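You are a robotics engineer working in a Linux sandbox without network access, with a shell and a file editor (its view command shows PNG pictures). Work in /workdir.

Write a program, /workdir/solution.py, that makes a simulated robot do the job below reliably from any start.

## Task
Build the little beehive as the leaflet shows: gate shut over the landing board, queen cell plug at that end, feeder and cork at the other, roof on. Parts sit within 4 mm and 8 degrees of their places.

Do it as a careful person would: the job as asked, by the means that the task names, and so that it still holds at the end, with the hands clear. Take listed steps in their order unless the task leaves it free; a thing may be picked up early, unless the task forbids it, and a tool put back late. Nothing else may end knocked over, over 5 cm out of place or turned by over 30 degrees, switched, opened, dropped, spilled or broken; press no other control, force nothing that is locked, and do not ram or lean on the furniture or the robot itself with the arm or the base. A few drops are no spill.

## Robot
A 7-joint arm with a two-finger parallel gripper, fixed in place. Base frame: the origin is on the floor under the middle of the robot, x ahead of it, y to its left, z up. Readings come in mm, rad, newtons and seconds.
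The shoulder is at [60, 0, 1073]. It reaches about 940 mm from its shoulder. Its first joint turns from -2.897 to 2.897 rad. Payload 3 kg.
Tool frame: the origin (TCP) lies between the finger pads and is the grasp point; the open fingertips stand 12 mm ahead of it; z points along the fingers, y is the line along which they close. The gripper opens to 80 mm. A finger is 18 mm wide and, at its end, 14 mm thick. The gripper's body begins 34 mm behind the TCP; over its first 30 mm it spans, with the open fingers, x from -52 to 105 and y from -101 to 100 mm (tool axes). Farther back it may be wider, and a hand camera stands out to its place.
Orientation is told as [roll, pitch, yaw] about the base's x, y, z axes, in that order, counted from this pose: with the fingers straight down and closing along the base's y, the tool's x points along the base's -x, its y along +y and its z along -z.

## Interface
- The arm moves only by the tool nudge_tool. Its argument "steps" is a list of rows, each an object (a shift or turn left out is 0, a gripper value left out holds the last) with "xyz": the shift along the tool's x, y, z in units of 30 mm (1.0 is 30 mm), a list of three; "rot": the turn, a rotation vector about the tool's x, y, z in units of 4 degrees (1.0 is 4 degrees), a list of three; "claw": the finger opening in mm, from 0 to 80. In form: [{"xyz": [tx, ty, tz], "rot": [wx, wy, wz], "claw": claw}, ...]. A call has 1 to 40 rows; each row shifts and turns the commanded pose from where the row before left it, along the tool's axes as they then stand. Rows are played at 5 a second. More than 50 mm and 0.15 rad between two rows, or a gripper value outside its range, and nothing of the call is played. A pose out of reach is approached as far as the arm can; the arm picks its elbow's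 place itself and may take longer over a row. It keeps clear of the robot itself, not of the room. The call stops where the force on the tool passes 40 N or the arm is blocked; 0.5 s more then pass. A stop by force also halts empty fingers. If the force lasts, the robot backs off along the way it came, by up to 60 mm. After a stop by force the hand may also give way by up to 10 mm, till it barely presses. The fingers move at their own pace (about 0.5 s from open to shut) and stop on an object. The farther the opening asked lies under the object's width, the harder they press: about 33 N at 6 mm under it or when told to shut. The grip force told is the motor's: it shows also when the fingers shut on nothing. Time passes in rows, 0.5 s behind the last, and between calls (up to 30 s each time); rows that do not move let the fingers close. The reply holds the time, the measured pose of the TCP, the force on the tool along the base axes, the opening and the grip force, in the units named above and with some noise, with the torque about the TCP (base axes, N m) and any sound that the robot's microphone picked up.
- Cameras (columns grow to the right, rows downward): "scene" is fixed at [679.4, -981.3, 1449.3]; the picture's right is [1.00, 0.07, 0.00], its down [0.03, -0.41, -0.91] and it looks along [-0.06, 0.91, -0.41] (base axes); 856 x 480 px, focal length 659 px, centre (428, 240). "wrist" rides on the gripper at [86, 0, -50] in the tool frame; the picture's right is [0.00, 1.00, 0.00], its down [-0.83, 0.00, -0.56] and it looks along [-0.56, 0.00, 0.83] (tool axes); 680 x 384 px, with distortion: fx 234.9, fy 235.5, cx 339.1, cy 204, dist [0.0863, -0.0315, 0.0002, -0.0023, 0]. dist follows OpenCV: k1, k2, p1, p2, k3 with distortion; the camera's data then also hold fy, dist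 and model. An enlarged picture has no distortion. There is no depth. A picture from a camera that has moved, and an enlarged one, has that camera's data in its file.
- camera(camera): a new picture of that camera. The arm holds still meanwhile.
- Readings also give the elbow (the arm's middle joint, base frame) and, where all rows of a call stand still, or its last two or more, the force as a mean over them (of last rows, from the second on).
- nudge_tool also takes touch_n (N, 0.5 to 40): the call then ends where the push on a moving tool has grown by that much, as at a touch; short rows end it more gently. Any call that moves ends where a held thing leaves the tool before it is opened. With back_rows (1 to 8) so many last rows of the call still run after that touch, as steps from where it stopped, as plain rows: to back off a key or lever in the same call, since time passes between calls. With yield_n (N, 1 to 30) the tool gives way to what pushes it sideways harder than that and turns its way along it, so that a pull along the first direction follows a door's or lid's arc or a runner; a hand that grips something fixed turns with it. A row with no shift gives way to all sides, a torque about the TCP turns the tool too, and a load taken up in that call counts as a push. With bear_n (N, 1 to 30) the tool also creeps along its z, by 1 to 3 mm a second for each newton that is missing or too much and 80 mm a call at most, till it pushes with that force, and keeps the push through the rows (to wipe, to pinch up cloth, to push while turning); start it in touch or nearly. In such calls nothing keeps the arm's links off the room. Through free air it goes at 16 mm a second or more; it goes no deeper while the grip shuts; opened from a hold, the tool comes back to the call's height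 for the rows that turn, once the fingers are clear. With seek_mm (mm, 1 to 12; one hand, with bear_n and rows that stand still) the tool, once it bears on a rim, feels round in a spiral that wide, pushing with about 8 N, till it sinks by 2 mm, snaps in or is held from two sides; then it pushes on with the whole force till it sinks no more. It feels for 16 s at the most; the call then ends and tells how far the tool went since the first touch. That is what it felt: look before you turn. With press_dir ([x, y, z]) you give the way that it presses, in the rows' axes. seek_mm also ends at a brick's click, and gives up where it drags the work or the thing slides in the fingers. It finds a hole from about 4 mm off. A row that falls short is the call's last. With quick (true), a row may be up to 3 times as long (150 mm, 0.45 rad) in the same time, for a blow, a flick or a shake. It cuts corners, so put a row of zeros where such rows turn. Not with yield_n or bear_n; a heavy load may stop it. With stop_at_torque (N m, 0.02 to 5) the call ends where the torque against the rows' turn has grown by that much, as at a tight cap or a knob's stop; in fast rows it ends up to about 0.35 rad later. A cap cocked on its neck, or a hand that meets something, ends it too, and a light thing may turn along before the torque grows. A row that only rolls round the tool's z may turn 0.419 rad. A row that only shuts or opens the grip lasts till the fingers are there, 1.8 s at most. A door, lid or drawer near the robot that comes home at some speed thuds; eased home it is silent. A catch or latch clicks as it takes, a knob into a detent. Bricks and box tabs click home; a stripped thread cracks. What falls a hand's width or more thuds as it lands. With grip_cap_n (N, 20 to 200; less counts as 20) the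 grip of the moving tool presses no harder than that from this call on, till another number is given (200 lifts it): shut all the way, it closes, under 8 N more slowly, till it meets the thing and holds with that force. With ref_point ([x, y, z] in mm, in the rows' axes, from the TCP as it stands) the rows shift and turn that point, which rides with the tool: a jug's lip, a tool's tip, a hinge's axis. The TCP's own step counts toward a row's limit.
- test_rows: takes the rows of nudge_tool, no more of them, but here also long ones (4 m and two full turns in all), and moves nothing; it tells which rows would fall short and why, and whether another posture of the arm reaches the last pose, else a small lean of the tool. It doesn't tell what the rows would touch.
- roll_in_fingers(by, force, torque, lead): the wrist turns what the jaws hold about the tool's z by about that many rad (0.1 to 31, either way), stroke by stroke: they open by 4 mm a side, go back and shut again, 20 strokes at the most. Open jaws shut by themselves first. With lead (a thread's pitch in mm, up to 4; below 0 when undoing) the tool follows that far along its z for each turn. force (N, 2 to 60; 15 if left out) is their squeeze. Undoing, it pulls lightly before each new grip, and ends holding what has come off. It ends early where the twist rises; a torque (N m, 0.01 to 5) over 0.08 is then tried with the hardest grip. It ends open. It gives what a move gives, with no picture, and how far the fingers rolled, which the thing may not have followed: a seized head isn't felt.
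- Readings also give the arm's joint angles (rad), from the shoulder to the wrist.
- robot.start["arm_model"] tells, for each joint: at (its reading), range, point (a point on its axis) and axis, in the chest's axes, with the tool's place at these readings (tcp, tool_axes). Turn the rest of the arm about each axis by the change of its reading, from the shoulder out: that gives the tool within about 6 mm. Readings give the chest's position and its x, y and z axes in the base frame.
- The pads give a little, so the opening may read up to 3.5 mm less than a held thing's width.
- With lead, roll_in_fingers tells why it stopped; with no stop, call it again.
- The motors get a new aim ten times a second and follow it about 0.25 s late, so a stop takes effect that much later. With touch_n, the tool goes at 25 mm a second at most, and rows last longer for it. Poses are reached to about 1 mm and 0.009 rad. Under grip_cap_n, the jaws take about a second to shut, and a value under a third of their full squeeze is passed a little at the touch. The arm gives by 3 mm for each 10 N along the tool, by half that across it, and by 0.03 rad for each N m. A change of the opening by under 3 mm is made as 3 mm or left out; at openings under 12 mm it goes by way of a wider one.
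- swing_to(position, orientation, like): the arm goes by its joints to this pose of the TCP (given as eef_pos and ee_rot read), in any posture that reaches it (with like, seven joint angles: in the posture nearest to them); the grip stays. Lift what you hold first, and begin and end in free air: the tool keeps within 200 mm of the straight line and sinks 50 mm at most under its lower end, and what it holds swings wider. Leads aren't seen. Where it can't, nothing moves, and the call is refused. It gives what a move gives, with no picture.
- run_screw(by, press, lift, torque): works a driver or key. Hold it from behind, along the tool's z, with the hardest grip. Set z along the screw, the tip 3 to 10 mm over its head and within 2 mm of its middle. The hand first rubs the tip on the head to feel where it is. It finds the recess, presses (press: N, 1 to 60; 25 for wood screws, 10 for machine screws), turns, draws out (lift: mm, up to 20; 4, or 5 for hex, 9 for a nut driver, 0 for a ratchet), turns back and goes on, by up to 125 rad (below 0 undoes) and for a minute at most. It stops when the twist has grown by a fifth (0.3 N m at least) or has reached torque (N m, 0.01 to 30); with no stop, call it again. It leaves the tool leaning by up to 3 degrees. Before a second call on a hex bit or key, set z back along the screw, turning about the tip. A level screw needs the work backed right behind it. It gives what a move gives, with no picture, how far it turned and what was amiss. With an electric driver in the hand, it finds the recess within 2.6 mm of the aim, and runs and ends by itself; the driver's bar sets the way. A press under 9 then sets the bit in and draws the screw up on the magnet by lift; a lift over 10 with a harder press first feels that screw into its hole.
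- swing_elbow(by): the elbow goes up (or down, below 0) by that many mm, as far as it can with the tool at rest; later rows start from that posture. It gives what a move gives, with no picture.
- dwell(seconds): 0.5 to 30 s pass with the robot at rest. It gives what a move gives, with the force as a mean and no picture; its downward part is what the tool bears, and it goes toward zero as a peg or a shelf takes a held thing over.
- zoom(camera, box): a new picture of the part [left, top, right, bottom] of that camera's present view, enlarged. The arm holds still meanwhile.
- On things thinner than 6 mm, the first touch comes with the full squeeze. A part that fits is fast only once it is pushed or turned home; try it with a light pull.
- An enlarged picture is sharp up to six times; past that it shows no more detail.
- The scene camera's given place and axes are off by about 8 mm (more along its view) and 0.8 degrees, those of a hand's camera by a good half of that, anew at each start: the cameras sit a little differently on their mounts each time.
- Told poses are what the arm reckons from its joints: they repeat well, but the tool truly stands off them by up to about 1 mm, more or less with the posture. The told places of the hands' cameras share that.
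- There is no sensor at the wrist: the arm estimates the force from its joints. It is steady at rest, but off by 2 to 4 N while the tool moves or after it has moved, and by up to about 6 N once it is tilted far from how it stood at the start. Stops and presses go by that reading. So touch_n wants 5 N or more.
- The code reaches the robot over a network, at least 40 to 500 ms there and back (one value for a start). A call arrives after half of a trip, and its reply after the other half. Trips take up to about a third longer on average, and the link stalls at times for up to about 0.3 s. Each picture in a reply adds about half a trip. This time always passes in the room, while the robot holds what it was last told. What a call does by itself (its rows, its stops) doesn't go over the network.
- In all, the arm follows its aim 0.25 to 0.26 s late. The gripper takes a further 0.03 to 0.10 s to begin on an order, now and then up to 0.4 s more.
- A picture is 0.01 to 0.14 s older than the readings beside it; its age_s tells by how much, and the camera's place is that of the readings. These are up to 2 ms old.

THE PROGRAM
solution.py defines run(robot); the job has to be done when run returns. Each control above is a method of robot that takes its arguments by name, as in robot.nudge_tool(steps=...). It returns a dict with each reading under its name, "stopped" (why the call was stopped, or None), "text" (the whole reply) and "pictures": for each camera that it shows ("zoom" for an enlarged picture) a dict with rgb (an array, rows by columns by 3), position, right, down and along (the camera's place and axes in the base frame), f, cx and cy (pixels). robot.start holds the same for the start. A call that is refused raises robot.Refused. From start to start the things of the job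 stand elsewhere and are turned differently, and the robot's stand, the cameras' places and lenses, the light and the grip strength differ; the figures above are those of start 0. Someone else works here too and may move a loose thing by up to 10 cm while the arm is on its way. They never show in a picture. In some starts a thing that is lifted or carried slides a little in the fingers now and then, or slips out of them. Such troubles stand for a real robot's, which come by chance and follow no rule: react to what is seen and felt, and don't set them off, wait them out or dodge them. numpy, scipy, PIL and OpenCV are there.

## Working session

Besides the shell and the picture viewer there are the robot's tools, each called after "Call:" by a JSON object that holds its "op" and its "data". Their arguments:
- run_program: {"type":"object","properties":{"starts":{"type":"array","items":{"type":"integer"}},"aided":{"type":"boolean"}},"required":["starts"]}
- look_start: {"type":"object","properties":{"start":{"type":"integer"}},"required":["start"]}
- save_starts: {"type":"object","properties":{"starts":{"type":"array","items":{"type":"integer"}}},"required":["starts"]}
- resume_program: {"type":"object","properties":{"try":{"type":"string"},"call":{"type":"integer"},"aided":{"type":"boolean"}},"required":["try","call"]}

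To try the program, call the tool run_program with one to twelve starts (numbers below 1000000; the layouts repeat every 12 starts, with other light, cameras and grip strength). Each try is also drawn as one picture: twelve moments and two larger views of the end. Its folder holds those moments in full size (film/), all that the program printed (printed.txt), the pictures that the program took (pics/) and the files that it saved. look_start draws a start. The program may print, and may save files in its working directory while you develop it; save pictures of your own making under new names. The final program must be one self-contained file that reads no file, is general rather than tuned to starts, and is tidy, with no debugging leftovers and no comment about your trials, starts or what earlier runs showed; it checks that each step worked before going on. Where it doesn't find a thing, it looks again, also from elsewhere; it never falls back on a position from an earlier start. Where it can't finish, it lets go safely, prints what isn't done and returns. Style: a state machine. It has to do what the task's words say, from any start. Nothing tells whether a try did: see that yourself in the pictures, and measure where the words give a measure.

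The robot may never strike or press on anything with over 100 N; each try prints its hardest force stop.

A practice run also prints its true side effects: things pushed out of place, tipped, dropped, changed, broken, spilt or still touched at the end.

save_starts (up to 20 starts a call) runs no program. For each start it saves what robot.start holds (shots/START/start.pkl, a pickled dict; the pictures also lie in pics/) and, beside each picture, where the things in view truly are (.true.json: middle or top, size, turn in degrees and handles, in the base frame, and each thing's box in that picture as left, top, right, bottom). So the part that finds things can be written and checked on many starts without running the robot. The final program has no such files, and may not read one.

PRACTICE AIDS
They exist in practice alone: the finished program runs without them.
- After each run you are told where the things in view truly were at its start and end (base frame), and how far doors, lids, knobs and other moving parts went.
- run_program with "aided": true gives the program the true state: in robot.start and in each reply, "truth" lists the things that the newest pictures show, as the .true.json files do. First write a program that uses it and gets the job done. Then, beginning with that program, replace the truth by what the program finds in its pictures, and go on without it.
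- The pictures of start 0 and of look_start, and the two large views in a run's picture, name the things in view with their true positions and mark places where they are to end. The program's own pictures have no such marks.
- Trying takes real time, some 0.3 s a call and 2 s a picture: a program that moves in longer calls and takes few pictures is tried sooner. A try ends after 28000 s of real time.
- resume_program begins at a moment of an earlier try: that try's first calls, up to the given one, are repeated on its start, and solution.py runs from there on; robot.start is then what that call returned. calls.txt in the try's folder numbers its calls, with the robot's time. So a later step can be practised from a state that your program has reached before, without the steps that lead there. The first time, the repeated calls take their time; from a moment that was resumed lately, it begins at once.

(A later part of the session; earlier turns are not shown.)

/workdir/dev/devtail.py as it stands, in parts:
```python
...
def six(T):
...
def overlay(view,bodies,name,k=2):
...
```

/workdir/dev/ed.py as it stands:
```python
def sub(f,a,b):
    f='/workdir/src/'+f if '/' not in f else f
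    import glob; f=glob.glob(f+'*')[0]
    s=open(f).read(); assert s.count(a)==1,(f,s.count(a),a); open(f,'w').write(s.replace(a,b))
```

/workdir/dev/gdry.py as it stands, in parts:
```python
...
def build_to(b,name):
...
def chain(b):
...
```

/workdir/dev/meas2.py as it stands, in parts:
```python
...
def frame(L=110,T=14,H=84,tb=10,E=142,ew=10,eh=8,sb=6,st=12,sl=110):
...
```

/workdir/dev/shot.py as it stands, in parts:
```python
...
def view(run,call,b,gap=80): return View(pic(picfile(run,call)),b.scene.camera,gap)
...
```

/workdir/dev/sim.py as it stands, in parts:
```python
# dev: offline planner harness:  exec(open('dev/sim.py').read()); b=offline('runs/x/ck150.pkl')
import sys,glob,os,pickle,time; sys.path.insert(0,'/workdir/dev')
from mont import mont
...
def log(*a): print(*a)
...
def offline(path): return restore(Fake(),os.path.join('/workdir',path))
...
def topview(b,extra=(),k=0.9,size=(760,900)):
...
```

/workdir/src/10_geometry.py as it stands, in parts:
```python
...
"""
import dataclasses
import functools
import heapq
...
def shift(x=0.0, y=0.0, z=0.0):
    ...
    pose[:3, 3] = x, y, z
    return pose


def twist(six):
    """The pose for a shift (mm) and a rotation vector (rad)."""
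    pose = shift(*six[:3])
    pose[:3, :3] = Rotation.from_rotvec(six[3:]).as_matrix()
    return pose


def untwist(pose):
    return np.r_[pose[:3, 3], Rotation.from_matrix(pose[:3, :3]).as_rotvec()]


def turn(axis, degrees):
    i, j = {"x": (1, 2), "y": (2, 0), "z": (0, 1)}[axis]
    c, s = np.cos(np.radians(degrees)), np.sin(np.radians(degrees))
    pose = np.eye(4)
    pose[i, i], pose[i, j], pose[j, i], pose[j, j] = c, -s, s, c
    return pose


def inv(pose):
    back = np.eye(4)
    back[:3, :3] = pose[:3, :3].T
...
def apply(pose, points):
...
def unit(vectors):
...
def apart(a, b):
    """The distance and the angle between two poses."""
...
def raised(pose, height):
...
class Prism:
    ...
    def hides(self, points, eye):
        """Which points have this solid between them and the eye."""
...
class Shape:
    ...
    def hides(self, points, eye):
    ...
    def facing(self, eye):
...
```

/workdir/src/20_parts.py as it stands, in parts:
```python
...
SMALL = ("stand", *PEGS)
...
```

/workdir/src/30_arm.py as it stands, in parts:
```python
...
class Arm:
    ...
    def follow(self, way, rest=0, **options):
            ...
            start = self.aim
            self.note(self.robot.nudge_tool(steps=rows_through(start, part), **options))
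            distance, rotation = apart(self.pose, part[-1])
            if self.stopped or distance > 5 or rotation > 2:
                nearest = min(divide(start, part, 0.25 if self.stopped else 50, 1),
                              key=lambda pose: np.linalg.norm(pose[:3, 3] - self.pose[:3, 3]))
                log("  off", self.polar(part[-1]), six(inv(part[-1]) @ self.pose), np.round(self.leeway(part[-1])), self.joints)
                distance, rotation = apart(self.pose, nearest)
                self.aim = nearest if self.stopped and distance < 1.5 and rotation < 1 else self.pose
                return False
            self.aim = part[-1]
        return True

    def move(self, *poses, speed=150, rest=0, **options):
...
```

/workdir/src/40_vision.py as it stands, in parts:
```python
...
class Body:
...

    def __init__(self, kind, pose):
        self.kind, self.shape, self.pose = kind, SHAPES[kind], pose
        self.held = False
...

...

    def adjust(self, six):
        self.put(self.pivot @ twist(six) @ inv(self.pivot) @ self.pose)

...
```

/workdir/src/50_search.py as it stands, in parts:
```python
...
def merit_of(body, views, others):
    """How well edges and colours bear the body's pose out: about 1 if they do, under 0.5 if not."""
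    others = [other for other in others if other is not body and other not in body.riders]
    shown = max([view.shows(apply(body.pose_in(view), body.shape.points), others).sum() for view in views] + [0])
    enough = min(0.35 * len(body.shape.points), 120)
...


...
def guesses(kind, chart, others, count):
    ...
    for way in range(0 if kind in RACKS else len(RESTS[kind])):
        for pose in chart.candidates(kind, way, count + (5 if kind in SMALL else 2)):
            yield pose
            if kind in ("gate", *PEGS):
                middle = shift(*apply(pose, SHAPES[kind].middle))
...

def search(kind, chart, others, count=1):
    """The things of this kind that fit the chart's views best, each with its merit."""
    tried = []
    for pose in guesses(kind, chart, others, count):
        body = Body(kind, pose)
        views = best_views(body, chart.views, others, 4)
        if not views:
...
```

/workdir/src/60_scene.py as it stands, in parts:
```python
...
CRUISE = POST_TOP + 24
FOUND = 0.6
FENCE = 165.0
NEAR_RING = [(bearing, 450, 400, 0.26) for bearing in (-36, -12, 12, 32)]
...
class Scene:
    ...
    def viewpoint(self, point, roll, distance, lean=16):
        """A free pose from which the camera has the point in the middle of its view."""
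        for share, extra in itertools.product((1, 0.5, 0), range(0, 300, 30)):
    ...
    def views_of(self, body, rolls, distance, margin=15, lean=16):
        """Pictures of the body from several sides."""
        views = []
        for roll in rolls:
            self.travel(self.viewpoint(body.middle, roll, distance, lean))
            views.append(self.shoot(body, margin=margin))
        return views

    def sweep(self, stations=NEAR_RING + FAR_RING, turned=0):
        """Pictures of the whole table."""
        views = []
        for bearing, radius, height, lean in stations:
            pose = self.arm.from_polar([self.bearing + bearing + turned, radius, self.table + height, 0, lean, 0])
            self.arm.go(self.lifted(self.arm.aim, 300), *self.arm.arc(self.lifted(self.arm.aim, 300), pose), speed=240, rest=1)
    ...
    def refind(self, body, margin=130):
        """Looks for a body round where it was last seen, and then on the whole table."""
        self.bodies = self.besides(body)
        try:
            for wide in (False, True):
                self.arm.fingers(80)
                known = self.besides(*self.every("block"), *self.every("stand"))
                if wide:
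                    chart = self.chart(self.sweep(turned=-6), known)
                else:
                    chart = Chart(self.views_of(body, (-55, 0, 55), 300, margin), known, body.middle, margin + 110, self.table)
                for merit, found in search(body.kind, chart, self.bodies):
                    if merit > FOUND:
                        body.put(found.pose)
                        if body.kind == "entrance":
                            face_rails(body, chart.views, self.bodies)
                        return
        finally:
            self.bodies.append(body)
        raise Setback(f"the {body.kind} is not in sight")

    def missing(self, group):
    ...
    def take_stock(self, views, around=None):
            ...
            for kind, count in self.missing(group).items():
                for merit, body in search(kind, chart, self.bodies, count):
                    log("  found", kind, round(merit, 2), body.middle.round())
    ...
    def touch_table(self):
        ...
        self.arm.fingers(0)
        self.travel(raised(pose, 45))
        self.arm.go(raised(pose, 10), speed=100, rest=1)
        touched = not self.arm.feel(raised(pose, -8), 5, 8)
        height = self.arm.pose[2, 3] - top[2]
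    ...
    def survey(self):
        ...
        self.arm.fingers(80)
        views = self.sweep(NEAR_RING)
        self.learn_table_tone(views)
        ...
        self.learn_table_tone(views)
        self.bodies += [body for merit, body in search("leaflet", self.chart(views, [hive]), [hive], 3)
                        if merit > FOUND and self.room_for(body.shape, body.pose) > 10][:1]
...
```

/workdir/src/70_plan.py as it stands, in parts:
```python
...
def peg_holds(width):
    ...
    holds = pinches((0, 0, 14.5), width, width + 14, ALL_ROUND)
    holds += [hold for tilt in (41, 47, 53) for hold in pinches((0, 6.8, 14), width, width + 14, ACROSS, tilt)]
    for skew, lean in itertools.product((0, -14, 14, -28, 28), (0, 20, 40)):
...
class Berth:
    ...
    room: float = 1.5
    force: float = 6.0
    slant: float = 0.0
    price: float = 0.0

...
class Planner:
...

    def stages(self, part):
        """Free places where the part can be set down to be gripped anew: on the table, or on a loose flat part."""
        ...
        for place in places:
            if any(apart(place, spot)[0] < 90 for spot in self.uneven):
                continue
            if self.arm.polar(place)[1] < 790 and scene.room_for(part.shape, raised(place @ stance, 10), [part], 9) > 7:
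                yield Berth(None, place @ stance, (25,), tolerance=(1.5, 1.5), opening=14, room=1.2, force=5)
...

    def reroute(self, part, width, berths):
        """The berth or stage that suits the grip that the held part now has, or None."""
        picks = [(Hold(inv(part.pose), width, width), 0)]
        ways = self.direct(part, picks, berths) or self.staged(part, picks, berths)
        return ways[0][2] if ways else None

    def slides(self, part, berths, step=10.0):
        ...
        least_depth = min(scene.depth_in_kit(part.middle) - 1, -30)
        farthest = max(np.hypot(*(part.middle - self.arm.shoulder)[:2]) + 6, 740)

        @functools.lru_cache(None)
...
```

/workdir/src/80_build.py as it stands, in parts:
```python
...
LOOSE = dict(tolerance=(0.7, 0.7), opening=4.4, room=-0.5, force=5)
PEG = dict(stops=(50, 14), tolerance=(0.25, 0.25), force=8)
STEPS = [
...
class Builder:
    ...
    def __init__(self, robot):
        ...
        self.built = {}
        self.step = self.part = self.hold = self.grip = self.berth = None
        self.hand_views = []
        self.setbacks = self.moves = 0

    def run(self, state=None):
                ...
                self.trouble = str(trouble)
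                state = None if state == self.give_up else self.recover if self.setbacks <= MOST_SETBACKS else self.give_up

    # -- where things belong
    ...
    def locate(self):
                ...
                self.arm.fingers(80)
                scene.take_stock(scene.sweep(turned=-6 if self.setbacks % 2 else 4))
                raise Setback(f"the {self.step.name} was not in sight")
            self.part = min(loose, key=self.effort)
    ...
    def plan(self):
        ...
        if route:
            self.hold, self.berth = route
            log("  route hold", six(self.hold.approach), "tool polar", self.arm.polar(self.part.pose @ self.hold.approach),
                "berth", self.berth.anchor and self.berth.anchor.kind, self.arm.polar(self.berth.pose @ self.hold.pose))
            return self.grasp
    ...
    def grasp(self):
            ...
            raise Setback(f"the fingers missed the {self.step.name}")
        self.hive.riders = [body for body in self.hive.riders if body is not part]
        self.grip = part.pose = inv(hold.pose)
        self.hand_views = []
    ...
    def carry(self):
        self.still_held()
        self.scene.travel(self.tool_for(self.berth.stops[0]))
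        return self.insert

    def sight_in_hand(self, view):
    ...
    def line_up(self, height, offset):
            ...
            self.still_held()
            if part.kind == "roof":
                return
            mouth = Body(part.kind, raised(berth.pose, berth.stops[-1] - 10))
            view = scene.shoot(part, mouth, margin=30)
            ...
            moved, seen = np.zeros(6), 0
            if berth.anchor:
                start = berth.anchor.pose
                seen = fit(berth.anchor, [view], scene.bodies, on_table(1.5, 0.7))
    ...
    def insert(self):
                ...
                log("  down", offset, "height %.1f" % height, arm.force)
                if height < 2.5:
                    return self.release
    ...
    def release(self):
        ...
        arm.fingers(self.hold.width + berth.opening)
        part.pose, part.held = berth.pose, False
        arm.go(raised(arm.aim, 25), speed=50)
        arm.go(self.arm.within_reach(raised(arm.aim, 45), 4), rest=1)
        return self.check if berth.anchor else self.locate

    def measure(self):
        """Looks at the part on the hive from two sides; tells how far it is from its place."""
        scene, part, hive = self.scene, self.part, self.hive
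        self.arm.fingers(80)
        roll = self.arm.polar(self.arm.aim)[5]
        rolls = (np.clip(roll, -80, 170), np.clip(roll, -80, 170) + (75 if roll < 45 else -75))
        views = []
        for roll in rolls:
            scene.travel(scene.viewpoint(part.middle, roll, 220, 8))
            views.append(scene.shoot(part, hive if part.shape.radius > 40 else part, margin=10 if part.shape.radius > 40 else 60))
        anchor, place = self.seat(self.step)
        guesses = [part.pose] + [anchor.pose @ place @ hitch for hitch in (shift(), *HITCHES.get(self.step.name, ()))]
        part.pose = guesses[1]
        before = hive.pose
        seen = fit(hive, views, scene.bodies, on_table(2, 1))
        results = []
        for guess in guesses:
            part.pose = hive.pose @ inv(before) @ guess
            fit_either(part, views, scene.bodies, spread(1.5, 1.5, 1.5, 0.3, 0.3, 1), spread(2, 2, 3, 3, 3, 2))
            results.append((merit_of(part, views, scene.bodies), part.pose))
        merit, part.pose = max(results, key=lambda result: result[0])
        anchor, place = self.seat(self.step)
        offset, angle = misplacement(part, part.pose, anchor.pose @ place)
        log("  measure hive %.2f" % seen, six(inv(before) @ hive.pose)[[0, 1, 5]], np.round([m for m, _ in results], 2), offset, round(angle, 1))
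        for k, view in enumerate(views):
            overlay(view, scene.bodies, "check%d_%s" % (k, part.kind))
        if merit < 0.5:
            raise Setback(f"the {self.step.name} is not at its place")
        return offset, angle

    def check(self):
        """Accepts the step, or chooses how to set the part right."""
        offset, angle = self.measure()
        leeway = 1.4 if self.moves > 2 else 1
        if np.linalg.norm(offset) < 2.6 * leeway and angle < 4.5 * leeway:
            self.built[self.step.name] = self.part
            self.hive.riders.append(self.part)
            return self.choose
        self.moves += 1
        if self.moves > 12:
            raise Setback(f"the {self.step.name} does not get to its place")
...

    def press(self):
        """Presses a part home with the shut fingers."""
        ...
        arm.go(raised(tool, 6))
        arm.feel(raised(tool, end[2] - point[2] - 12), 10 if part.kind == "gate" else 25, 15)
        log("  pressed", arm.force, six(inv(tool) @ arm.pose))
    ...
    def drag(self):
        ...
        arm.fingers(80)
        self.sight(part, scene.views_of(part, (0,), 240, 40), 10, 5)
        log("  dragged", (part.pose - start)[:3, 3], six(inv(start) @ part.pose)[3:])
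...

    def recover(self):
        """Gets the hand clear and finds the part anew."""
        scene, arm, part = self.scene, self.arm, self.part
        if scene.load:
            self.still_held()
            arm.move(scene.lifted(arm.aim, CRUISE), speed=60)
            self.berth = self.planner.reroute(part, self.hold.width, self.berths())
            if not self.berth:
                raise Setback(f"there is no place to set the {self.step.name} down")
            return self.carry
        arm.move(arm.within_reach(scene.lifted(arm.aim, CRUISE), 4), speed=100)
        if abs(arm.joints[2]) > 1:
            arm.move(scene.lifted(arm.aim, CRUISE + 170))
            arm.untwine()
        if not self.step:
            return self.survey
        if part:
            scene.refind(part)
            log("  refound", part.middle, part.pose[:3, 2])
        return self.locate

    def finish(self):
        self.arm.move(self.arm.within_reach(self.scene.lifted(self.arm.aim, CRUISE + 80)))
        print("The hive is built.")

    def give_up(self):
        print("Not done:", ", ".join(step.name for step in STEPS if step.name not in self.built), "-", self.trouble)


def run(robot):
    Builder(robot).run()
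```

```bash
cd /workdir && cp -r src src_023 && cat > /tmp/e1.py <<'EOF'
import sys; sys.path.insert(0,'/workdir/dev')
from ed import sub
sub('30_','''            self.note(self.robot.nudge_tool(steps=rows_through(start, part), **options))
            distance, rotation = apart(self.pose, part[-1])
            if self.stopped or distance > 5 or rotation > 2:
                nearest = min(divide(start, part, 0.25 if self.stopped else 50, 1),
                              key=lambda pose: np.linalg.norm(pose[:3, 3] - self.pose[:3, 3]))
                log("  off", self.polar(part[-1]), six(inv(part[-1]) @ self.pose), np.round(self.leeway(part[-1])), self.joints)
                distance, rotation = apart(self.pose, nearest)
                self.aim = nearest if self.stopped and distance < 1.5 and rotation < 1 else self.pose
                return False
            self.aim = part[-1]
        return True
''','''            reply = self.robot.nudge_tool(steps=rows_through(start, part), **options)
            self.note(reply)
            distance, rotation = apart(self.pose, part[-1])
            short = "out of reach" in reply["text"] and (distance > 3 or rotation > 1.5)
            self.aim = self.pose if self.stopped or short else part[-1]
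            if self.stopped and "row's line" in self.stopped:
                self.aim = min(divide(start, part, 0.25, 1), key=lambda pose: np.linalg.norm(pose[:3, 3] - self.pose[:3, 3]))
            if self.stopped or short or distance > 15 or rotation > 5:
                log("  off", self.polar(part[-1]), six(inv(part[-1]) @ self.pose), np.round(self.leeway(part[-1])), self.joints)
                return False
        return True
''')
sub('40_','''    def adjust(self, six):''','''    def twin(self, pose):
        """A body like this one, with all that is built onto it, at another pose."""
        twin = Body(self.kind, pose)
        twin.riders = [Body(rider.kind, pose @ inv(self.pose) @ rider.pose) for rider in self.riders]
        return twin

    def adjust(self, six):''')
sub('50_','''def search(kind, chart, others, count=1):
    """The things of this kind that fit the chart's views best, each with its merit."""
    tried = []
    for pose in guesses(kind, chart, others, count):
        body = Body(kind, pose)
''','''def search(model, chart, others, count=1):
    """The things like the model that fit the chart's views best, each with its merit."""
    kind, tried = model.kind, []
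    for pose in guesses(kind, chart, others, count):
        body = model.twin(pose)
''')
sub('50_','''        for pose in chart.candidates(kind, way, count + (5 if kind in SMALL else 2)):
            yield pose
            if kind in ("gate", *PEGS):''','''        for pose in chart.candidates(kind, way, count + (5 if kind in ("hive", *SMALL) else 2)):
            yield pose
            if kind in ("gate", *PEGS):''')
sub('50_','''    others = [other for other in others if other is not body and other not in body.riders]
    shown''','''    others = [other for other in {*others, *body.riders} if other is not body]
    shown''')
sub('40_','''    def __init__(self, kind, pose):
        self.kind, self.shape, self.pose = kind, SHAPES[kind], pose''','''    def __init__(self, kind, pose=np.eye(4)):
        self.kind, self.shape, self.pose = kind, SHAPES[kind], pose''')
sub('60_','''        """A free pose from which the camera has the point in the middle of its view."""''','''        """A free pose from which the camera has the point in the middle of its view, or None."""''')
sub('60_','''                return pose
        raise Setback("there is no room to look from")
''','''                return pose
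        return None

    def exposure(self, body, tool):
        """The share of the body's edges that the camera would see from this pose."""
        eye = (tool @ self.camera.seat)[:3, 3]
        points = apply(body.pose, body.shape.points[body.shape.facing(apply(inv(body.pose), eye))])
        for other in self.besides(self.load):
            back = inv(other.pose)
            points = points[~other.shape.hides(apply(back, points), apply(back, eye))]
        return len(points) / len(body.shape.points)

    def best_sides(self, body, distance, lean):
        """The two rolls of the hand, well apart, from which the body shows best."""
        present, worth = self.arm.polar(self.arm.aim)[5], {}
        for roll in range(-100, 190, 20):
            pose = self.viewpoint(body.middle, roll, distance, lean)
            if pose is not None and abs(self.arm.polar(pose)[5] - roll) < 15:
                worth[roll] = self.exposure(body, pose) * distance / np.linalg.norm(pose[:3, 3] - body.middle)
        best = max([*worth.values(), 0.01])
        pairs = [(a, b) for a in worth for b in worth if 60 <= abs(a - b) <= 100]
        return max(pairs, key=lambda pair: (worth[pair[0]] + worth[pair[1]]) / best - abs(pair[0] - present) / 600,
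                   default=(-40, 40))
''')
sub('60_','''        views = []
        for roll in rolls:
            self.travel(self.viewpoint(body.middle, roll, distance, lean))
            views.append(self.shoot(body, margin=margin))
        return views
''','''        views = []
        self.arm.fingers(80)
        for roll in rolls or self.best_sides(body, distance, lean):
            pose = self.viewpoint(body.middle, roll, distance, lean)
            if pose is not None:
                self.travel(pose)
                views.append(self.shoot(body, margin=margin))
        if not views:
            raise Setback(f"there is no room to look at the {body.kind}")
        return views
''')
sub('60_','''        self.bodies = self.besides(body)
        try:
            for wide in (False, True):
                self.arm.fingers(80)
                known = self.besides(*self.every("block"), *self.every("stand"))
                if wide:
                    chart = self.chart(self.sweep(turned=-6), known)
                else:
                    chart = Chart(self.views_of(body, (-55, 0, 55), 300, margin), known, body.middle, margin + 110, self.table)
                for merit, found in search(body.kind, chart, self.bodies):
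                    if merit > FOUND:
                        body.put(found.pose)
                        if body.kind == "entrance":
                            face_rails(body, chart.views, self.bodies)
                        return
        finally:
            self.bodies.append(body)
        raise Setback(f"the {body.kind} is not in sight")
''','''        others = self.besides(body, *body.riders)
        known = [other for other in others if other.kind not in ("block", "stand")]
        for wide in (False, True):
            if wide:
                chart = self.chart(self.sweep(turned=-6), known)
            else:
                chart = Chart(self.views_of(body, (-55, 0, 55), 300, margin), known, body.middle, margin + 110, self.table)
            for merit, found in search(body, chart, others):
                log("  refind", body.kind, round(merit, 2), found.middle.round(), found.pose[2, :3])
                if merit > FOUND and self.depth_in_kit(found.middle) > -FENCE:
                    body.put(found.pose)
                    if body.kind == "entrance":
                        face_rails(body, chart.views, self.bodies)
                    return
        raise Setback(f"the {body.kind} is not in sight")

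    def confirm(self, body, views, doubt=on_table(2, 1)):
        """Fits a standing body to new pictures; it is a setback if it has been moved."""
        before = body.pose
        share = fit(body, views, self.bodies, doubt)
        log("  confirm", body.kind, round(share, 2), six(inv(before) @ body.pose)[[0, 1, 5]])
        if share < STILL_THERE:
            body.put(before)
            raise Setback(f"the {body.kind} is not where it was")
''')
sub('60_','''FOUND = 0.6
''','''FOUND, STILL_THERE = 0.6, 0.35
''')
sub('60_','search(kind, chart, self.bodies, count)','search(Body(kind), chart, self.bodies, count)')
sub('60_','search("leaflet", self.chart','search(Body("leaflet"), self.chart')
sub('60_','''        self.travel(raised(pose, 45))
        self.arm.go(raised(pose, 10)''','''        self.travel(raised(pose, 45))
        self.confirm(self.one("hive").twin(self.one("hive").pose), [self.shoot(self.one("hive"))])
        self.arm.go(raised(pose, 10)''')
sub('70_','''    force: float = 6.0
''','''    force: float = 6.0
    seated: float = 4.5
''')
sub('70_','''for hold in pinches((0, 6.8, 14), width, width + 14, ACROSS, tilt)]''','''for hold in pinches((0, 6.8, 14), width, width + 14, ACROSS, tilt)]''')
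sub('70_','''    def reroute(self, part, width, berths):
        """The berth or stage that suits the grip that the held part now has, or None."""
        picks = [(Hold(inv(part.pose), width, width), 0)]
        ways = self.direct(part, picks, berths) or self.staged(part, picks, berths)
        return ways[0][2] if ways else None
''','''    def refuge(self, part, width, home):
        """Where the held part can be set down as it is now gripped: where it came from or on a stage; else None."""
        hold = Hold(inv(part.pose), width, width)
        return next((berth for berth in itertools.chain([home], self.stages(part))
                     if self.even(berth.pose) and self.place_cost(part, berth, hold) < np.inf), None)
''')
sub('70_','''            if any(apart(place, spot)[0] < 90 for spot in self.uneven):
                continue
            if self.arm.polar(place)[1] < 790 and scene''','''            if self.even(place) and self.arm.polar(place)[1] < 790 and scene''')
sub('70_','''    def stages(self, part):''','''    def even(self, place):
        """Whether no part has failed to come to rest near the place."""
        return all(apart(place, spot)[0] > 90 for spot in self.uneven)

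    def stages(self, part):''')
EOF
python3 /tmp/e1.py && grep -n "def peg_holds" -A12 src/70_plan.py | head -5; python3 - <<'EOF'
exec(open('/workdir/dev/sim.py').read())
for h in HOLDS['plug'][12:18]: print(six(h.pose), h.pose[:3,0].round(2), h.pose[:3,2].round(2))
EOF
```

```text
69:def peg_holds(width):
70-    """Grips on a peg's head: from above as it stands; aslant as it lies, to stand it up; or just to move it aside."""
71-    holds = pinches((0, 0, 14.5), width, width + 14, ALL_ROUND)
72-    holds += [hold for tilt in (41, 47, 53) for hold in pinches((0, 6.8, 14), width, width + 14, ACROSS, tilt)]
73-    for skew, lean in itertools.product((0, -14, 14, -28, 28), (0, 20, 40)):
[   0.      6.8    14.    103.45 -103.45   38.68] [-0.   -0.75  0.66] [-0.   -0.66 -0.75]
[  0.     6.8   14.   103.45 103.45 -38.68] [ 0.    0.75 -0.66] [-0.   -0.66 -0.75]
[  0.     6.8   14.    99.52 -99.52  43.27] [-0.   -0.68  0.73] [-0.   -0.73 -0.68]
[  0.     6.8   14.    99.52  99.52 -43.27] [ 0.    0.68 -0.73] [-0.   -0.73 -0.68]
[  0.     6.8   14.    95.51 -95.51  47.62] [-0.  -0.6  0.8] [-0.  -0.8 -0.6]
[  0.     6.8   14.    95.51  95.51 -47.62] [ 0.   0.6 -0.8] [-0.  -0.8 -0.6]
```

```bash
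cd /workdir && cat > /tmp/e2.py <<'EOF'
import sys; sys.path.insert(0,'/workdir/dev')
from ed import sub
sub('70_','''    holds += [hold for tilt in (41, 47, 53) for hold in pinches((0, 6.8, 14), width, width + 14, ACROSS, tilt)]
''','''    for tilt in (41, 47, 53):
        stem_hidden, stem_in_view = pinches((0, 6.8, 14), width, width + 14, ACROSS, tilt)
        holds += [stem_in_view, dataclasses.replace(stem_hidden, cost=2)]
''')
sub('80_','''PEG = dict(stops=(50, 14), tolerance=(0.25, 0.25), force=8)''','''PEG = dict(stops=(50, 14), tolerance=(0.25, 0.25), force=8, seated=6.5)''')
sub('80_','''        self.step = self.part = self.hold = self.grip = self.berth = None
        self.hand_views = []
        self.setbacks = self.moves = 0
''','''        self.step = self.part = self.hold = self.grip = self.home = self.berth = self.once_released = None
        self.hand_views, self.trouble = [], ""
        self.setbacks = self.moves = 0
''')
sub('80_','''                state = None if state == self.give_up else self.recover if self.setbacks <= MOST_SETBACKS else self.give_up
''','''                state = self.recover if self.setbacks <= MOST_SETBACKS + 3 else self.give_up
''')
sub('80_','''                self.arm.fingers(80)
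                scene.take_stock(scene.sweep(turned=-6 if self.setbacks % 2 else 4))
''','''                scene.take_stock(scene.sweep(turned=-6 if self.setbacks % 2 else 4))
''')
sub('60_','''        views = []
        for bearing, radius, height, lean in stations:''','''        views = []
        self.arm.fingers(80)
        for bearing, radius, height, lean in stations:''')
sub('60_','''        self.arm.fingers(80)
        views = self.sweep(NEAR_RING)''','''        views = self.sweep(NEAR_RING)''')
sub('80_','''            self.arm.fingers(80)
            views = scene.views_of(self.part, (-45, 45), 200, 35)
            self.sight(self.part, views)
''','''            self.sight(self.part, scene.views_of(self.part, None, 200, 35))
''')
sub('80_','''            self.hold, self.berth = route
''','''            self.hold, self.berth = route
            self.once_released = self.check if self.berth.anchor else self.locate
''')
sub('80_','''        self.hive.riders = [body for body in self.hive.riders if body is not part]
        self.grip''','''        if part in self.hive.riders:
            self.hive.riders.remove(part)
        else:
            self.home = Berth(None, part.pose, (35,), (0.7, 0.7), opening=hold.opening - hold.width, room=1, force=5)
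        self.grip''')
sub('80_','''        self.still_held()
        self.scene.travel(self.tool_for(self.berth.stops[0]))
        return self.insert
''','''        """Takes the part over its berth; it comes down to the hive only if that is still in its place."""
        scene, tool = self.scene, self.tool_for(self.berth.stops[0])
        self.still_held()
        if self.berth.anchor and self.part.kind != "roof":
            scene.travel(self.arm.within_reach(scene.lifted(tool, CRUISE - 6), 4))
            self.still_held()
            scene.confirm(self.hive, [scene.shoot(self.hive)])
        scene.travel(self.tool_for(self.berth.stops[0]))
        return self.insert
''')
sub('80_','''            if part.kind == "roof":
                return
            mouth''','''            mouth''')
sub('80_','''            if berth.anchor:
                start = berth''','''            if berth.anchor and part.kind != "roof":
                start = berth''')
sub('80_','''                if height < 2.5:''','''                if height < berth.seated:''')
sub('80_','''        part.pose, part.held = berth.pose, False
''','''        part.pose, part.held = berth.pose, False
        if berth.anchor:
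            self.hive.riders.append(part)
''')
sub('80_','''        return self.check if berth.anchor else self.locate

    def measure''','''        return self.once_released

    def measure''')
s=open('/workdir/src/80_build.py').read()
a=s.index('    def measure(self)');b=s.index('    def press(self)')
s=s[:a]+'''    def measure(self):
        """Looks at the part on the hive from two sides; tells how far it is from its place."""
        scene, part = self.scene, self.part
        released = inv(self.hive.pose) @ part.pose
        anchor, place = self.seat(self.step)
        part.pose = anchor.pose @ place
        small = part.shape.radius < 40
        views = scene.views_of(part, None, 200 if small else 240, 75 if small else 55, 8)
        scene.confirm(self.hive, views)
        anchor, place = self.seat(self.step)
        goal, results = anchor.pose @ place, []
        for guess in (goal, self.hive.pose @ released, *(goal @ hitch for hitch in HITCHES.get(self.step.name, ()))):
            part.pose = guess
            fit_either(part, views, scene.bodies, spread(1.5, 1.5, 1.5, 0.3, 0.3, 1), spread(2, 2, 3, 3, 3, 2))
            results.append((merit_of(part, views, scene.bodies) + 0.03 * (guess is goal), part.pose))
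        merit, part.pose = max(results, key=lambda result: result[0])
        offset, angle = misplacement(part, part.pose, goal)
        log("  measure", np.round([m for m, _ in results], 2), offset, round(angle, 1))
        for k, view in enumerate(views):
            overlay(view, scene.bodies, "check%d_%s" % (k, part.kind))
        if merit < 0.5:
            self.hive.riders.remove(part)
            raise Setback(f"the {self.step.name} is not at its place")
        return offset, angle

    def check(self):
        """Accepts the step, or chooses how to set the part right."""
        offset, angle = self.measure()
        leeway = 1.25 if self.moves > 2 else 1
        if np.linalg.norm([*offset[:2], max(offset[2], 0)]) < 2.9 * leeway and angle < 5 * leeway:
            self.built[self.step.name] = self.part
            return self.choose
        self.moves += 1
        if self.moves > 12:
            raise Setback(f"the {self.step.name} does not get to its place")
        if self.step.on == "walls" and np.linalg.norm(offset) < 30:
            return self.centre if abs(offset[0]) > max(2, *abs(offset[1:])) and self.part.kind != "cover" else self.shove
        if np.linalg.norm(offset[:2]) < 4 and angle < 8 and self.part.kind in ("gate", *PEGS):
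            return self.press
        return self.locate

    def push(self, goal, start, end, tips, opening):
        """Lowers the fingertips to the height at the start and pushes on to the end, both in the goal's frame."""
        scene, arm = self.scene, self.arm
        spots = start, end, end + 4 * unit(start - end)
        tools = [[goal @ shift(*spot, tips + FINGERTIP) @ turn("z", yaw) @ DOWN for spot in spots] for yaw in ACROSS]
        start, end, back = min(tools, key=lambda poses: self.planner.strain(poses[0]))
        arm.fingers(opening)
        scene.travel(raised(start, 50))
        scene.confirm(self.hive, [scene.shoot(self.hive)])
        arm.go(raised(start, 22))
        if arm.feel(start, 6, 25):
            arm.feel(end, 10, 12)
            log("  shoved", arm.force, six(inv(end) @ arm.pose))
            arm.move(back, speed=30)
        arm.go(raised(arm.aim, 60))
        return self.check

    def shove(self):
        """Pushes a part along the side walls, with the sides of the open fingers, until it is home."""
        part, (anchor, place) = self.part, self.seat(self.step)
        relative = inv(anchor.pose @ place) @ part.pose
        points, way = apply(relative, part.shape.cloud), -np.sign(apply(relative, part.shape.middle)[1])
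        tips = (135.5 if self.step.name == "second cover" else 126) - place[2, 3]
        points = points[(points[:, 2] > tips) & (abs(points[:, 0]) < 45)]
        if not len(points):
            return self.locate
        start, end = (points[:, 1] * way).min() - 13, (part.shape.points[:, 1] * way).min() - 8.3
        return self.push(anchor.pose @ place, np.array([0, way * start]), np.array([0, way * end]), tips, 44)

    def centre(self):
        """Pushes a hanging part, by the ear that sticks out of the side wall, to the hive's middle."""
        anchor, place = self.seat(self.step)
        offset = apply(inv(anchor.pose @ place) @ self.part.pose, self.part.shape.middle)[0]
        end = np.array([np.sign(offset) * 86.0, 0])
        return self.push(anchor.pose @ place, end + (offset + 4 * np.sign(offset), 0), end, 76, 0)

'''+s[b:]
a=s.index('    def recover(self)');b=s.index('def run(robot)')
s=s[:a]+'''    def recover(self):
        """Sets a held part down, gets the hand clear and finds the hive and the part anew."""
        scene, arm, part = self.scene, self.arm, self.part
        if scene.load:
            self.still_held()
            arm.move(arm.within_reach(scene.lifted(arm.aim, CRUISE), 4), speed=60)
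            self.berth, self.once_released = self.planner.refuge(part, self.hold.width, self.home), self.recover
            if not self.berth:
                raise Setback(f"there is no place to set the {self.step.name} down")
            return self.carry
        arm.move(arm.within_reach(scene.lifted(arm.aim, CRUISE), 4), speed=100)
        if self.setbacks > MOST_SETBACKS:
            return self.give_up
        if abs(arm.joints[2]) > 1:
            arm.move(scene.lifted(arm.aim, CRUISE + 170))
            arm.untwine()
        if not self.step:
            return self.survey
        if fit(self.hive, scene.views_of(self.hive, (0,), 300), scene.bodies, on_table(3, 1.5)) < STILL_THERE:
            scene.refind(self.hive)
        if part in self.hive.riders:
            return self.check
        if part:
            scene.refind(part)
            log("  refound", part.middle, part.pose[:3, 2])
        return self.locate

    def finish(self):
        self.arm.move(self.arm.within_reach(self.scene.lifted(self.arm.aim, CRUISE + 80)))
        print("The hive is built.")

    def give_up(self):
        """Lets go of a held part where it first touches below, and tells what is not done."""
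        scene, arm = self.scene, self.arm
        with contextlib.suppress(arm.robot.Refused):
            if scene.load:
                arm.feel(raised(arm.aim, -scene.lowest(arm.aim) - 3), 5, 25)
                arm.fingers(self.hold.width + 8)
            arm.move(raised(arm.aim, 100), speed=60)
        print("Not done:", ", ".join(step.name for step in STEPS if step.name not in self.built), "-", self.trouble)


'''+s[b:]
s=s.replace('''        arm.fingers(80)
        self.sight(part, scene.views_of(part, (0,), 240, 40), 10, 5)''','''        self.sight(part, scene.views_of(part, (0,), 240, 40), 10, 5)''')
s=s.replace('''10 if part.kind == "gate" else 25, 15)''','''10 if part.kind == "gate" else min(15 + 8 * self.moves, 39), 15)''')
open('/workdir/src/80_build.py','w').write(s)
sub('10_','import dataclasses\n','import contextlib\nimport dataclasses\n')
EOF
python3 /tmp/e2.py && ./mk "dict(setbacks=4)" && time python3 dev/gdry.py plug 1 0 1 2 3 4 5 6 7 8 9 10 11; ls runs/023_start65/ck*
```

```text
2188 solution.py
0 0 stage h48(10/10) place h16(2/7) 5s | 
1 0 stage h49(9/9) place h12(3/5) 4s | 
2 0 stage h48(9/9) place h12(2/5) 4s | 
3 0 stage h48(12/10) place h14(3/6) 6s | 
4 0 drag[32.  3.] stage h33(8/11) place h16(2/6) 14s | 
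5 0 stage h19(5/9) place h12(2/5) 4s | 
6 0 stage h18(4/11) place h16(3/6) 4s | 
7 0 drag[-11. -20.] stage h49(9/10) place h16(2/6) 7s | 
8 0 stage h19(4/12) place h12(3/7) 4s | 
9 0 stage h19(4/9) place h14(2/6) 4s | 
10 0 stage h48(9/12) place h16(4/6) 6s | 
11 0 stage h48(9/9) place h12(3/5) 4s | 
runs/023_start65/ck110.pkl
runs/023_start65/ck33.pkl
runs/023_start65/ck350.pkl
runs/023_start65/ck58.pkl
runs/023_start65/ck88.pkl
real	1m6.993s
user	1m6.876s
sys	0m0.218s
```

```bash
cd /workdir && ./lgs 023_start65 "STATE locate gate" 24; cat > /tmp/t1.py <<'EOF'
exec(open('/workdir/dev/gdry.py').read().split("if __name__")[0])
b=offline('runs/023_start65/ck350.pkl');b.step=STEPS[4];b.part=b.scene.one('gate')
print(b.part.middle, b.part.pose[2,:3])
print(chain(b))
b=offline('runs/023_start65/ck350.pkl');b.step=STEPS[4];b.part=b.scene.one('gate')
cv2.imwrite('/tmp/top.png',topview(b))
EOF
python3 /tmp/t1.py
```

```text
[355 1047s] sight gate 0.91 [0.27 -1.46 0.07 -0.52 0. 0.79]
[355 1048s] STATE drag gate
[355 1048s] SETBACK there is no grip on the gate
[355 1048s] STATE recover gate
[363 1061s] refound [588.55 206.03 744.65] [0.89 0.41 0.22]
[368 1069s] sight gate 0.9 [0.33 -0.79 0.09 -0.47 -0.1 -2.85]
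[368 1069s] STATE drag gate
[368 1069s] SETBACK there is no grip on the gate
[368 1069s] STATE recover gate
[376 1084s] refound [588.49 206.37 745.01] [0.89 0.41 0.23]
[381 1093s] sight gate 0.89 [-0. -1.18 -0.07 -0.25 0.1 -2.8 ]
[381 1093s] STATE drag gate
[381 1093s] SETBACK there is no grip on the gate
[381 1093s] STATE recover gate
[389 1106s] refound [588.57 206.11 744.75] [0.88 0.41 0.23]
[394 1114s] sight gate 0.92 [0.02 -0.69 0.08 -0.17 -0.04 -0.28]
[394 1115s] STATE drag gate
[394 1115s] SETBACK there is no grip on the gate
[394 1115s] STATE give_up gate
[588.5  205.79 745.08] [0.   0.98 0.22]
['stage h38(4/55)', 'place h20(3/51)']
```

View /tmp/top.png

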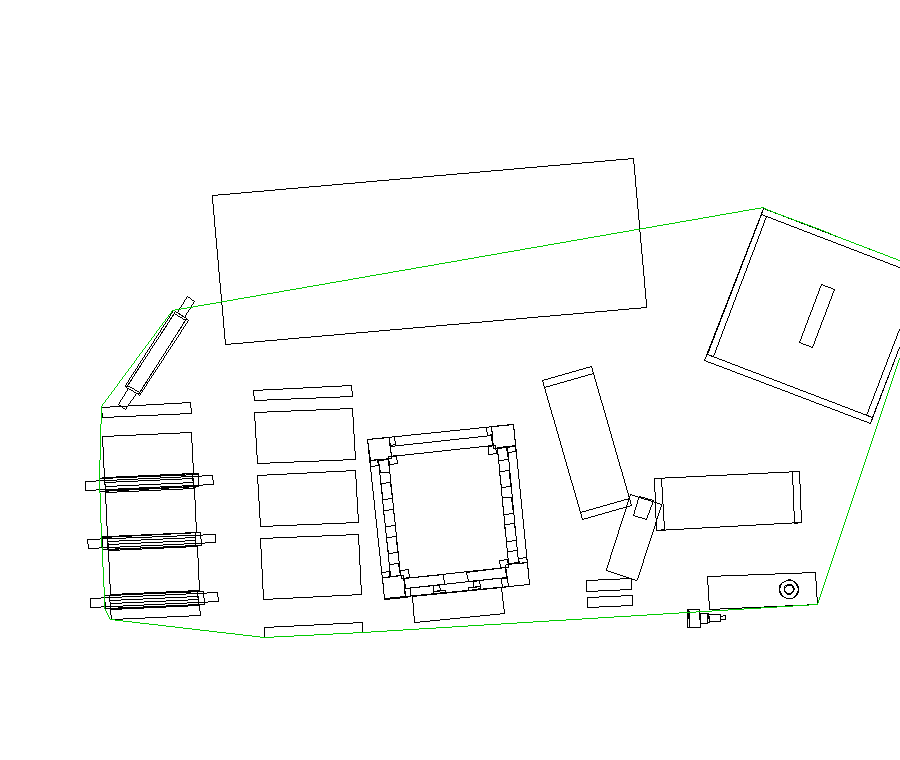

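```bash
cd /workdir && cat > /tmp/t1.py <<'EOF'
exec(open('/workdir/dev/gdry.py').read().split("if __name__")[0])
b=offline('runs/023_start65/ck350.pkl');b.step=STEPS[4];b.part=b.scene.one('gate')
b.part.pose=b.part.pose@twist([.27,-1.46,.07,*np.radians([-.52,0,.79])])
print(b.part.middle)
P=b.planner;part=b.part
for k,h in enumerate(HOLDS['gate']):
    tool=part.pose@h.approach;hand=hand_shape(round(h.opening))
    if tool[2,2]>-.4: continue
    rooms={x.kind+str(i):min(separation(hand,standoff(tool,d),x.shape,x.pose,9) for d in (0,15,40)) for i,x in enumerate(b.scene.bodies)}
    print(k,six(h.approach)[:3].round(),'pick %.1f'%P.pick_cost(part,part.pose,h),'strain %.1f'%P.strain(tool),'low %.1f'%(apply(tool,hand.points)[:,2].min()-b.scene.table),{a:round(v,1) for a,v in rooms.items() if v<2.5})
print(chain(b))
print([ (x.kind,round(separation(part.shape,part.pose,x.shape,x.pose,20),1)) for x in b.scene.bodies if x.kind in('cover','stand')])
EOF
python3 /tmp/t1.py | cut -c1-150 | tail -42
```

```text
18 [ 0. -1. 92.] pick inf strain 1.4 low 5.5 {'cover13': np.float64(-5.6), 'cover14': np.float64(-5.2)}
19 [ 0. -1. 92.] pick inf strain 0.9 low 5.5 {'cover13': np.float64(-5.6), 'cover14': np.float64(-5.2)}
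20 [ 0.  1. 93.] pick inf strain 1.2 low 7.0 {'cover13': np.float64(-5.6), 'cover14': np.float64(-3.9)}
21 [ 0.  1. 93.] pick inf strain 0.8 low 7.0 {'cover13': np.float64(-5.6), 'cover14': np.float64(-3.9)}
22 [ 0.  2. 68.] pick inf strain 1.3 low 2.5 {'cover13': np.float64(-5.9), 'cover14': np.float64(-5.9)}
23 [ 0.  2. 68.] pick inf strain 0.8 low 2.5 {'cover13': np.float64(-5.9), 'cover14': np.float64(-5.9)}
24 [ 0.  2. 68.] pick inf strain 1.0 low 3.5 {'cover13': np.float64(-5.9), 'cover14': np.float64(-5.7)}
25 [ 0.  2. 68.] pick inf strain 0.5 low 3.5 {'cover13': np.float64(-5.9), 'cover14': np.float64(-5.7)}
26 [ 0.  2. 68.] pick inf strain 1.0 low 5.3 {'cover13': np.float64(-6.0), 'cover14': np.float64(-5.5)}
27 [ 0.  2. 68.] pick inf strain 0.5 low 5.3 {'cover13': np.float64(-6.0), 'cover14': np.float64(-5.5)}
28 [ 0.  2. 68.] pick inf strain 2.0 low 3.4 {'cover13': np.float64(-5.9), 'cover14': np.float64(-4.7)}
29 [ 0.  2. 68.] pick inf strain 1.1 low 3.4 {'cover13': np.float64(-5.9), 'cover14': np.float64(-4.7)}
30 [ 0.  2. 68.] pick inf strain inf low 2.5 {'hive0': np.float64(0.2), 'cover13': np.float64(-5.9), 'cover14': np.float64(-4.7)}
31 [ 0.  2. 68.] pick inf strain inf low 2.5 {'hive0': np.float64(0.9), 'cover13': np.float64(-5.9), 'cover14': np.float64(-4.7), 'stand16': np.float6
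32 [ 0.  2. 68.] pick inf strain inf low 2.6 {'hive0': np.float64(-6.4), 'cover13': np.float64(-5.9), 'cover14': np.float64(-4.7), 'block15': np.float
33 [ 0.  2. 68.] pick inf strain inf low -23.5 {'hive0': np.float64(-6.4), 'cover13': np.float64(-5.9), 'cover14': np.float64(-4.7), 'block15': np.flo
34 [ 0.  5. 45.] pick inf strain 1.3 low -0.1 {'cover14': np.float64(2.2)}
35 [ 0.  5. 45.] pick inf strain 0.8 low -0.1 {'cover14': np.float64(2.2)}
36 [ 0.  4. 45.] pick inf strain 1.0 low -0.1 {}
37 [ 0.  4. 45.] pick inf strain 0.5 low -0.1 {}
38 [ 0.  2. 45.] pick inf strain 1.0 low 0.1 {}
39 [ 0.  2. 45.] pick inf strain 0.5 low 0.1 {}
40 [ 0.  4. 45.] pick inf strain 2.5 low -0.2 {}
41 [ 0.  4. 45.] pick inf strain 1.3 low -0.2 {}
42 [ 0.  5. 45.] pick inf strain inf low -0.1 {'hive0': np.float64(-6.2), 'cover14': np.float64(1.9)}
43 [ 0.  5. 45.] pick inf strain inf low -0.1 {'hive0': np.float64(-6.2), 'cover14': np.float64(1.9), 'stand16': np.float64(0.9)}
44 [ 0.  5. 45.] pick inf strain inf low -0.1 {'hive0': np.float64(-6.8), 'cover13': np.float64(2.4), 'cover14': np.float64(1.4), 'block15': np.float6
45 [ 0.  5. 45.] pick inf strain inf low -26.2 {'hive0': np.float64(-6.8), 'cover13': np.float64(2.4), 'cover14': np.float64(1.1), 'block15': np.float
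46 [ 0. 10. 20.] pick inf strain 1.3 low -0.4 {'cover13': np.float64(-0.1)}
47 [ 0. 10. 20.] pick inf strain 0.8 low -0.4 {}
48 [ 0.  9. 20.] pick inf strain 1.0 low -0.3 {}
49 [ 0.  9. 20.] pick inf strain 0.5 low -0.3 {}
50 [ 0.  7. 20.] pick inf strain 1.0 low -0.5 {}
51 [ 0.  7. 20.] pick inf strain 0.5 low -0.5 {}
52 [ 0.  9. 20.] pick inf strain 2.7 low -0.4 {'hive0': np.float64(-4.6)}
53 [ 0.  9. 20.] pick inf strain 1.3 low -0.4 {'hive0': np.float64(-4.6)}
54 [ 0. 10. 20.] pick inf strain inf low -0.4 {'hive0': np.float64(-6.8)}
55 [ 0. 10. 20.] pick inf strain inf low -0.4 {'hive0': np.float64(-6.8)}
56 [ 0. 10. 20.] pick inf strain inf low -0.3 {'hive0': np.float64(-7.0), 'stand16': np.float64(-2.4)}
57 [ 0. 10. 20.] pick inf strain inf low -26.5 {'hive0': np.float64(-7.0)}
['FAIL']
[('cover', np.float64(-0.8)), ('cover', np.float64(-0.3)), ('stand', np.float64(1.0))]
```

```bash
cd /workdir && cat > /tmp/e3.py <<'EOF'
import sys; sys.path.insert(0,'/workdir/dev')
from ed import sub
sub('80_','''            raise Setback(f"the {body.kind} is not where it was")

    def grasp''','''            raise Setback(f"the {body.kind} is not where it was")
        body.put(raised(body.pose, max(0, self.scene.table - apply(body.pose, body.shape.points)[:, 2].min())))

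    def grasp''')
EOF
python3 /tmp/e3.py; for k in 10 2; do python3 dev/dry.py dev/L/ck10$(printf %02d $k).pkl | cut -c1-170; done; cat > /tmp/t1.py <<'EOF'
exec(open('/workdir/dev/gdry.py').read().split("if __name__")[0])
b=offline('dev/L/ck1010.pkl');build_to(b,'second cover')
cv2.imwrite('/tmp/top.png',topview(b,k=.75,size=(620,1000)))
EOF
python3 /tmp/t1.py
```

```text
gate 2.0s None hold 26 cost 2.3 55.8 [466.9   0.    0.    4.1] [728.7   0.    0.  -42.4]
gate 0.4s hive hold 20 cost 2.8 50.8 [710.6  -0.3  -0.3 -43.7] [573.1  -0.3   0.8  18.4]
feeder 0.3s hive hold 17 cost 5.6 3.8 [837.8  -0.1  -0.2 -18.6] [692.8   0.3   0.1 107.3]
first cover 3.8s drag [-35.   7.   0.] [-41.   8.   0.] [  6.1 743.9 767.8   0.   -0.    0. ]
first cover 1.0s None hold 8 cost 6.8 12.3 [685.7   0.    0.  124.9] [788.8   0.   -0.   86.3]
first cover 0.3s hive hold 4 cost 4.9 3.5 [787.8   0.   -0.   87.7] [634.1   0.   -0.  104.2]
second cover NO DRAG [] [764.99 247.61 747.94]
queen cell plug 5.6s None hold 48 cost 9.0 12.0 [593.5  -0.    0.  113.7] [729.4  -0.   -0.  -12.8]
queen cell plug 0.3s cover hold 16 cost 3.7 6.4 [ 725.     0.6   -0.1 -101.2] [626.4   0.9   0.3 107.4]
cork 0.8s cover hold 3 cost 2.4 3.5 [707.4   0.    0.   44.2] [681.3   0.    0.   45.4]
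roof 2.3s drag [-99.  -4.   0.] [-84.  -3.   0.] [ 11.8 805.4 781.2   0.   -0.2   0. ]
roof 0.0s hive hold 2 cost 2.8 1.7 [815.4   0.1  -0.2  34.4] [653.1   0.2   0.1 106.1]
gate 15.4s drag [-92.  97.   0.] [-49.  51.   0.] [ 30.6 408.3 766.2   0.   -0.    0.3]
gate 14.5s drag [-42.  64.   0.] [-39.  59.   0.] [ 38.5 399.4 766.2   0.   -0.    0.3]
gate 1.1s None hold 21 cost 5.2 57.6 [402.8  -0.5  -0.   93.5] [650.4   0.4   0.2 -58.4]
gate 0.1s hive hold 17 cost 3.2 51.5 [649.7   0.6   0.4 -58.5] [652.9  -0.1  -0.6  -6.4]
feeder 1.6s None hold 41 cost 14.4 5.6 [876.3   0.1  -0.5 -74.6] [711.3  -0.   -0.   -8.1]
feeder 1.0s hive hold 1 cost 0.8 3.5 [711.3  -0.   -0.   -8.1] [533.1   0.   -0.   82.2]
first cover 0.2s hive hold 2 cost 5.4 3.5 [643.5   0.    0.  129.8] [577.    0.   -0.   85.3]
second cover 9.9s drag [ 12. -16.   0.] [ 14. -19.   0.] [ 25.9 630.9 767.9  -0.   -0.  -30. ]
second cover 0.4s hive hold 0 cost 1.3 3.6 [634.4   0.    0.   11.7] [541.3   0.    0.2  82.3]
queen cell plug 3.7s None hold 48 cost 9.1 8.9 [470.8   0.    0.   84.2] [540.9   0.    0.   98.6]
queen cell plug 0.6s cover hold 12 cost 2.2 5.2 [561.7  -0.1   0.8   8.2] [595.7   0.7  -0.1  83.7]
cork 0.7s cover hold 3 cost 2.2 3.4 [569.9   0.   -0.   36.3] [537.8   0.   -0.   52.2]
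roof 0.0s hive hold 2 cost 2.7 1.6 [812.1   0.1  -0.2  24.7] [566.8   0.2  -0.   82.6]
```

View /tmp/top.png

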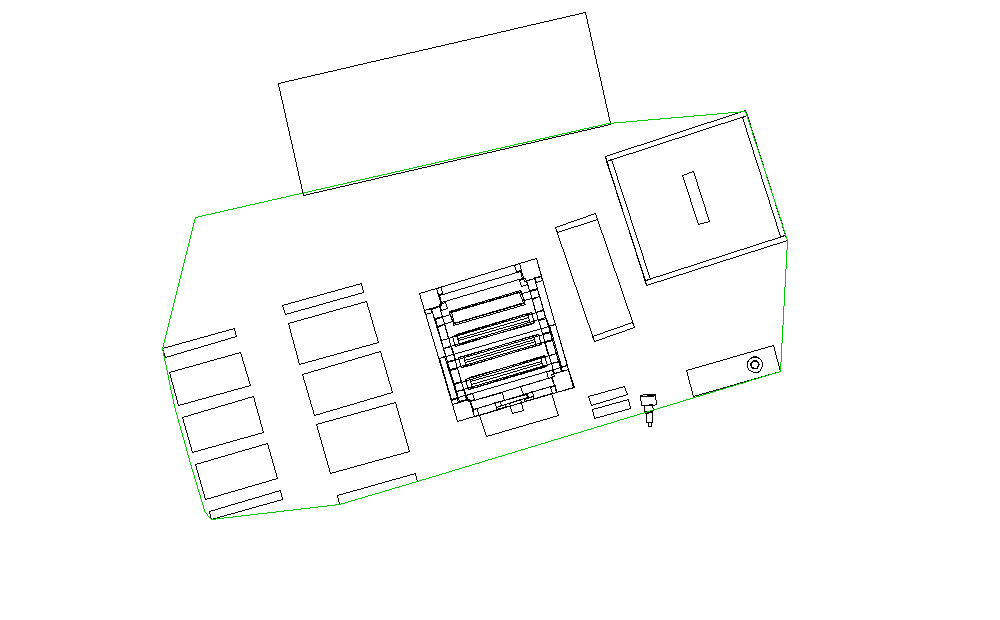

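```bash
cd /workdir && python3 - <<'EOF'
import sys; sys.path.insert(0,'/workdir/dev')
from ed import sub
sub('70_','''        farthest = max(np.hypot(*(part.middle - self.arm.shoulder)[:2]) + 6, 740)
''','''        farthest = max(np.hypot(*(part.middle - self.arm.shoulder)[:2]) + 6, 800 if part.kind == "cover" else 740)
''')
EOF
python3 dev/dry.py dev/L/ck1010.pkl | cut -c1-170 | grep cover; cat > /tmp/t1.py <<'EOF'
exec(open('/workdir/dev/gdry.py').read().split("if __name__")[0])
b=offline('dev/L/ck1010.pkl');build_to(b,'first cover')
cv2.imwrite('/tmp/top.png',topview(b,k=.75,size=(620,1000)))
print([(x.middle.round(),b.arm.polar(x.pose)[1].round()) for x in b.scene.every('cover')])
EOF
python3 /tmp/t1.py
```

```text
first cover 5.9s drag [ 42. -71.   0.] [ 49. -81.   0.] [  6.1 742.9 768.5   0.   -0.1   0. ]
first cover 0.1s hive hold 0 cost 3.6 3.5 [778.6   0.    0.  133.8] [640.7   0.    0.  106.4]
second cover NO DRAG [] [764.99 247.61 747.94]
queen cell plug 0.3s cover hold 16 cost 3.7 6.4 [ 725.     0.6   -0.1 -101.2] [626.4   0.9   0.3 107.4]
cork 0.8s cover hold 3 cost 2.4 3.5 [707.4   0.    0.   44.2] [681.3   0.    0.   45.4]
[(array([800.,  80., 748.]), np.float64(744.0)), (array([765., 248., 748.]), np.float64(747.0))]
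```

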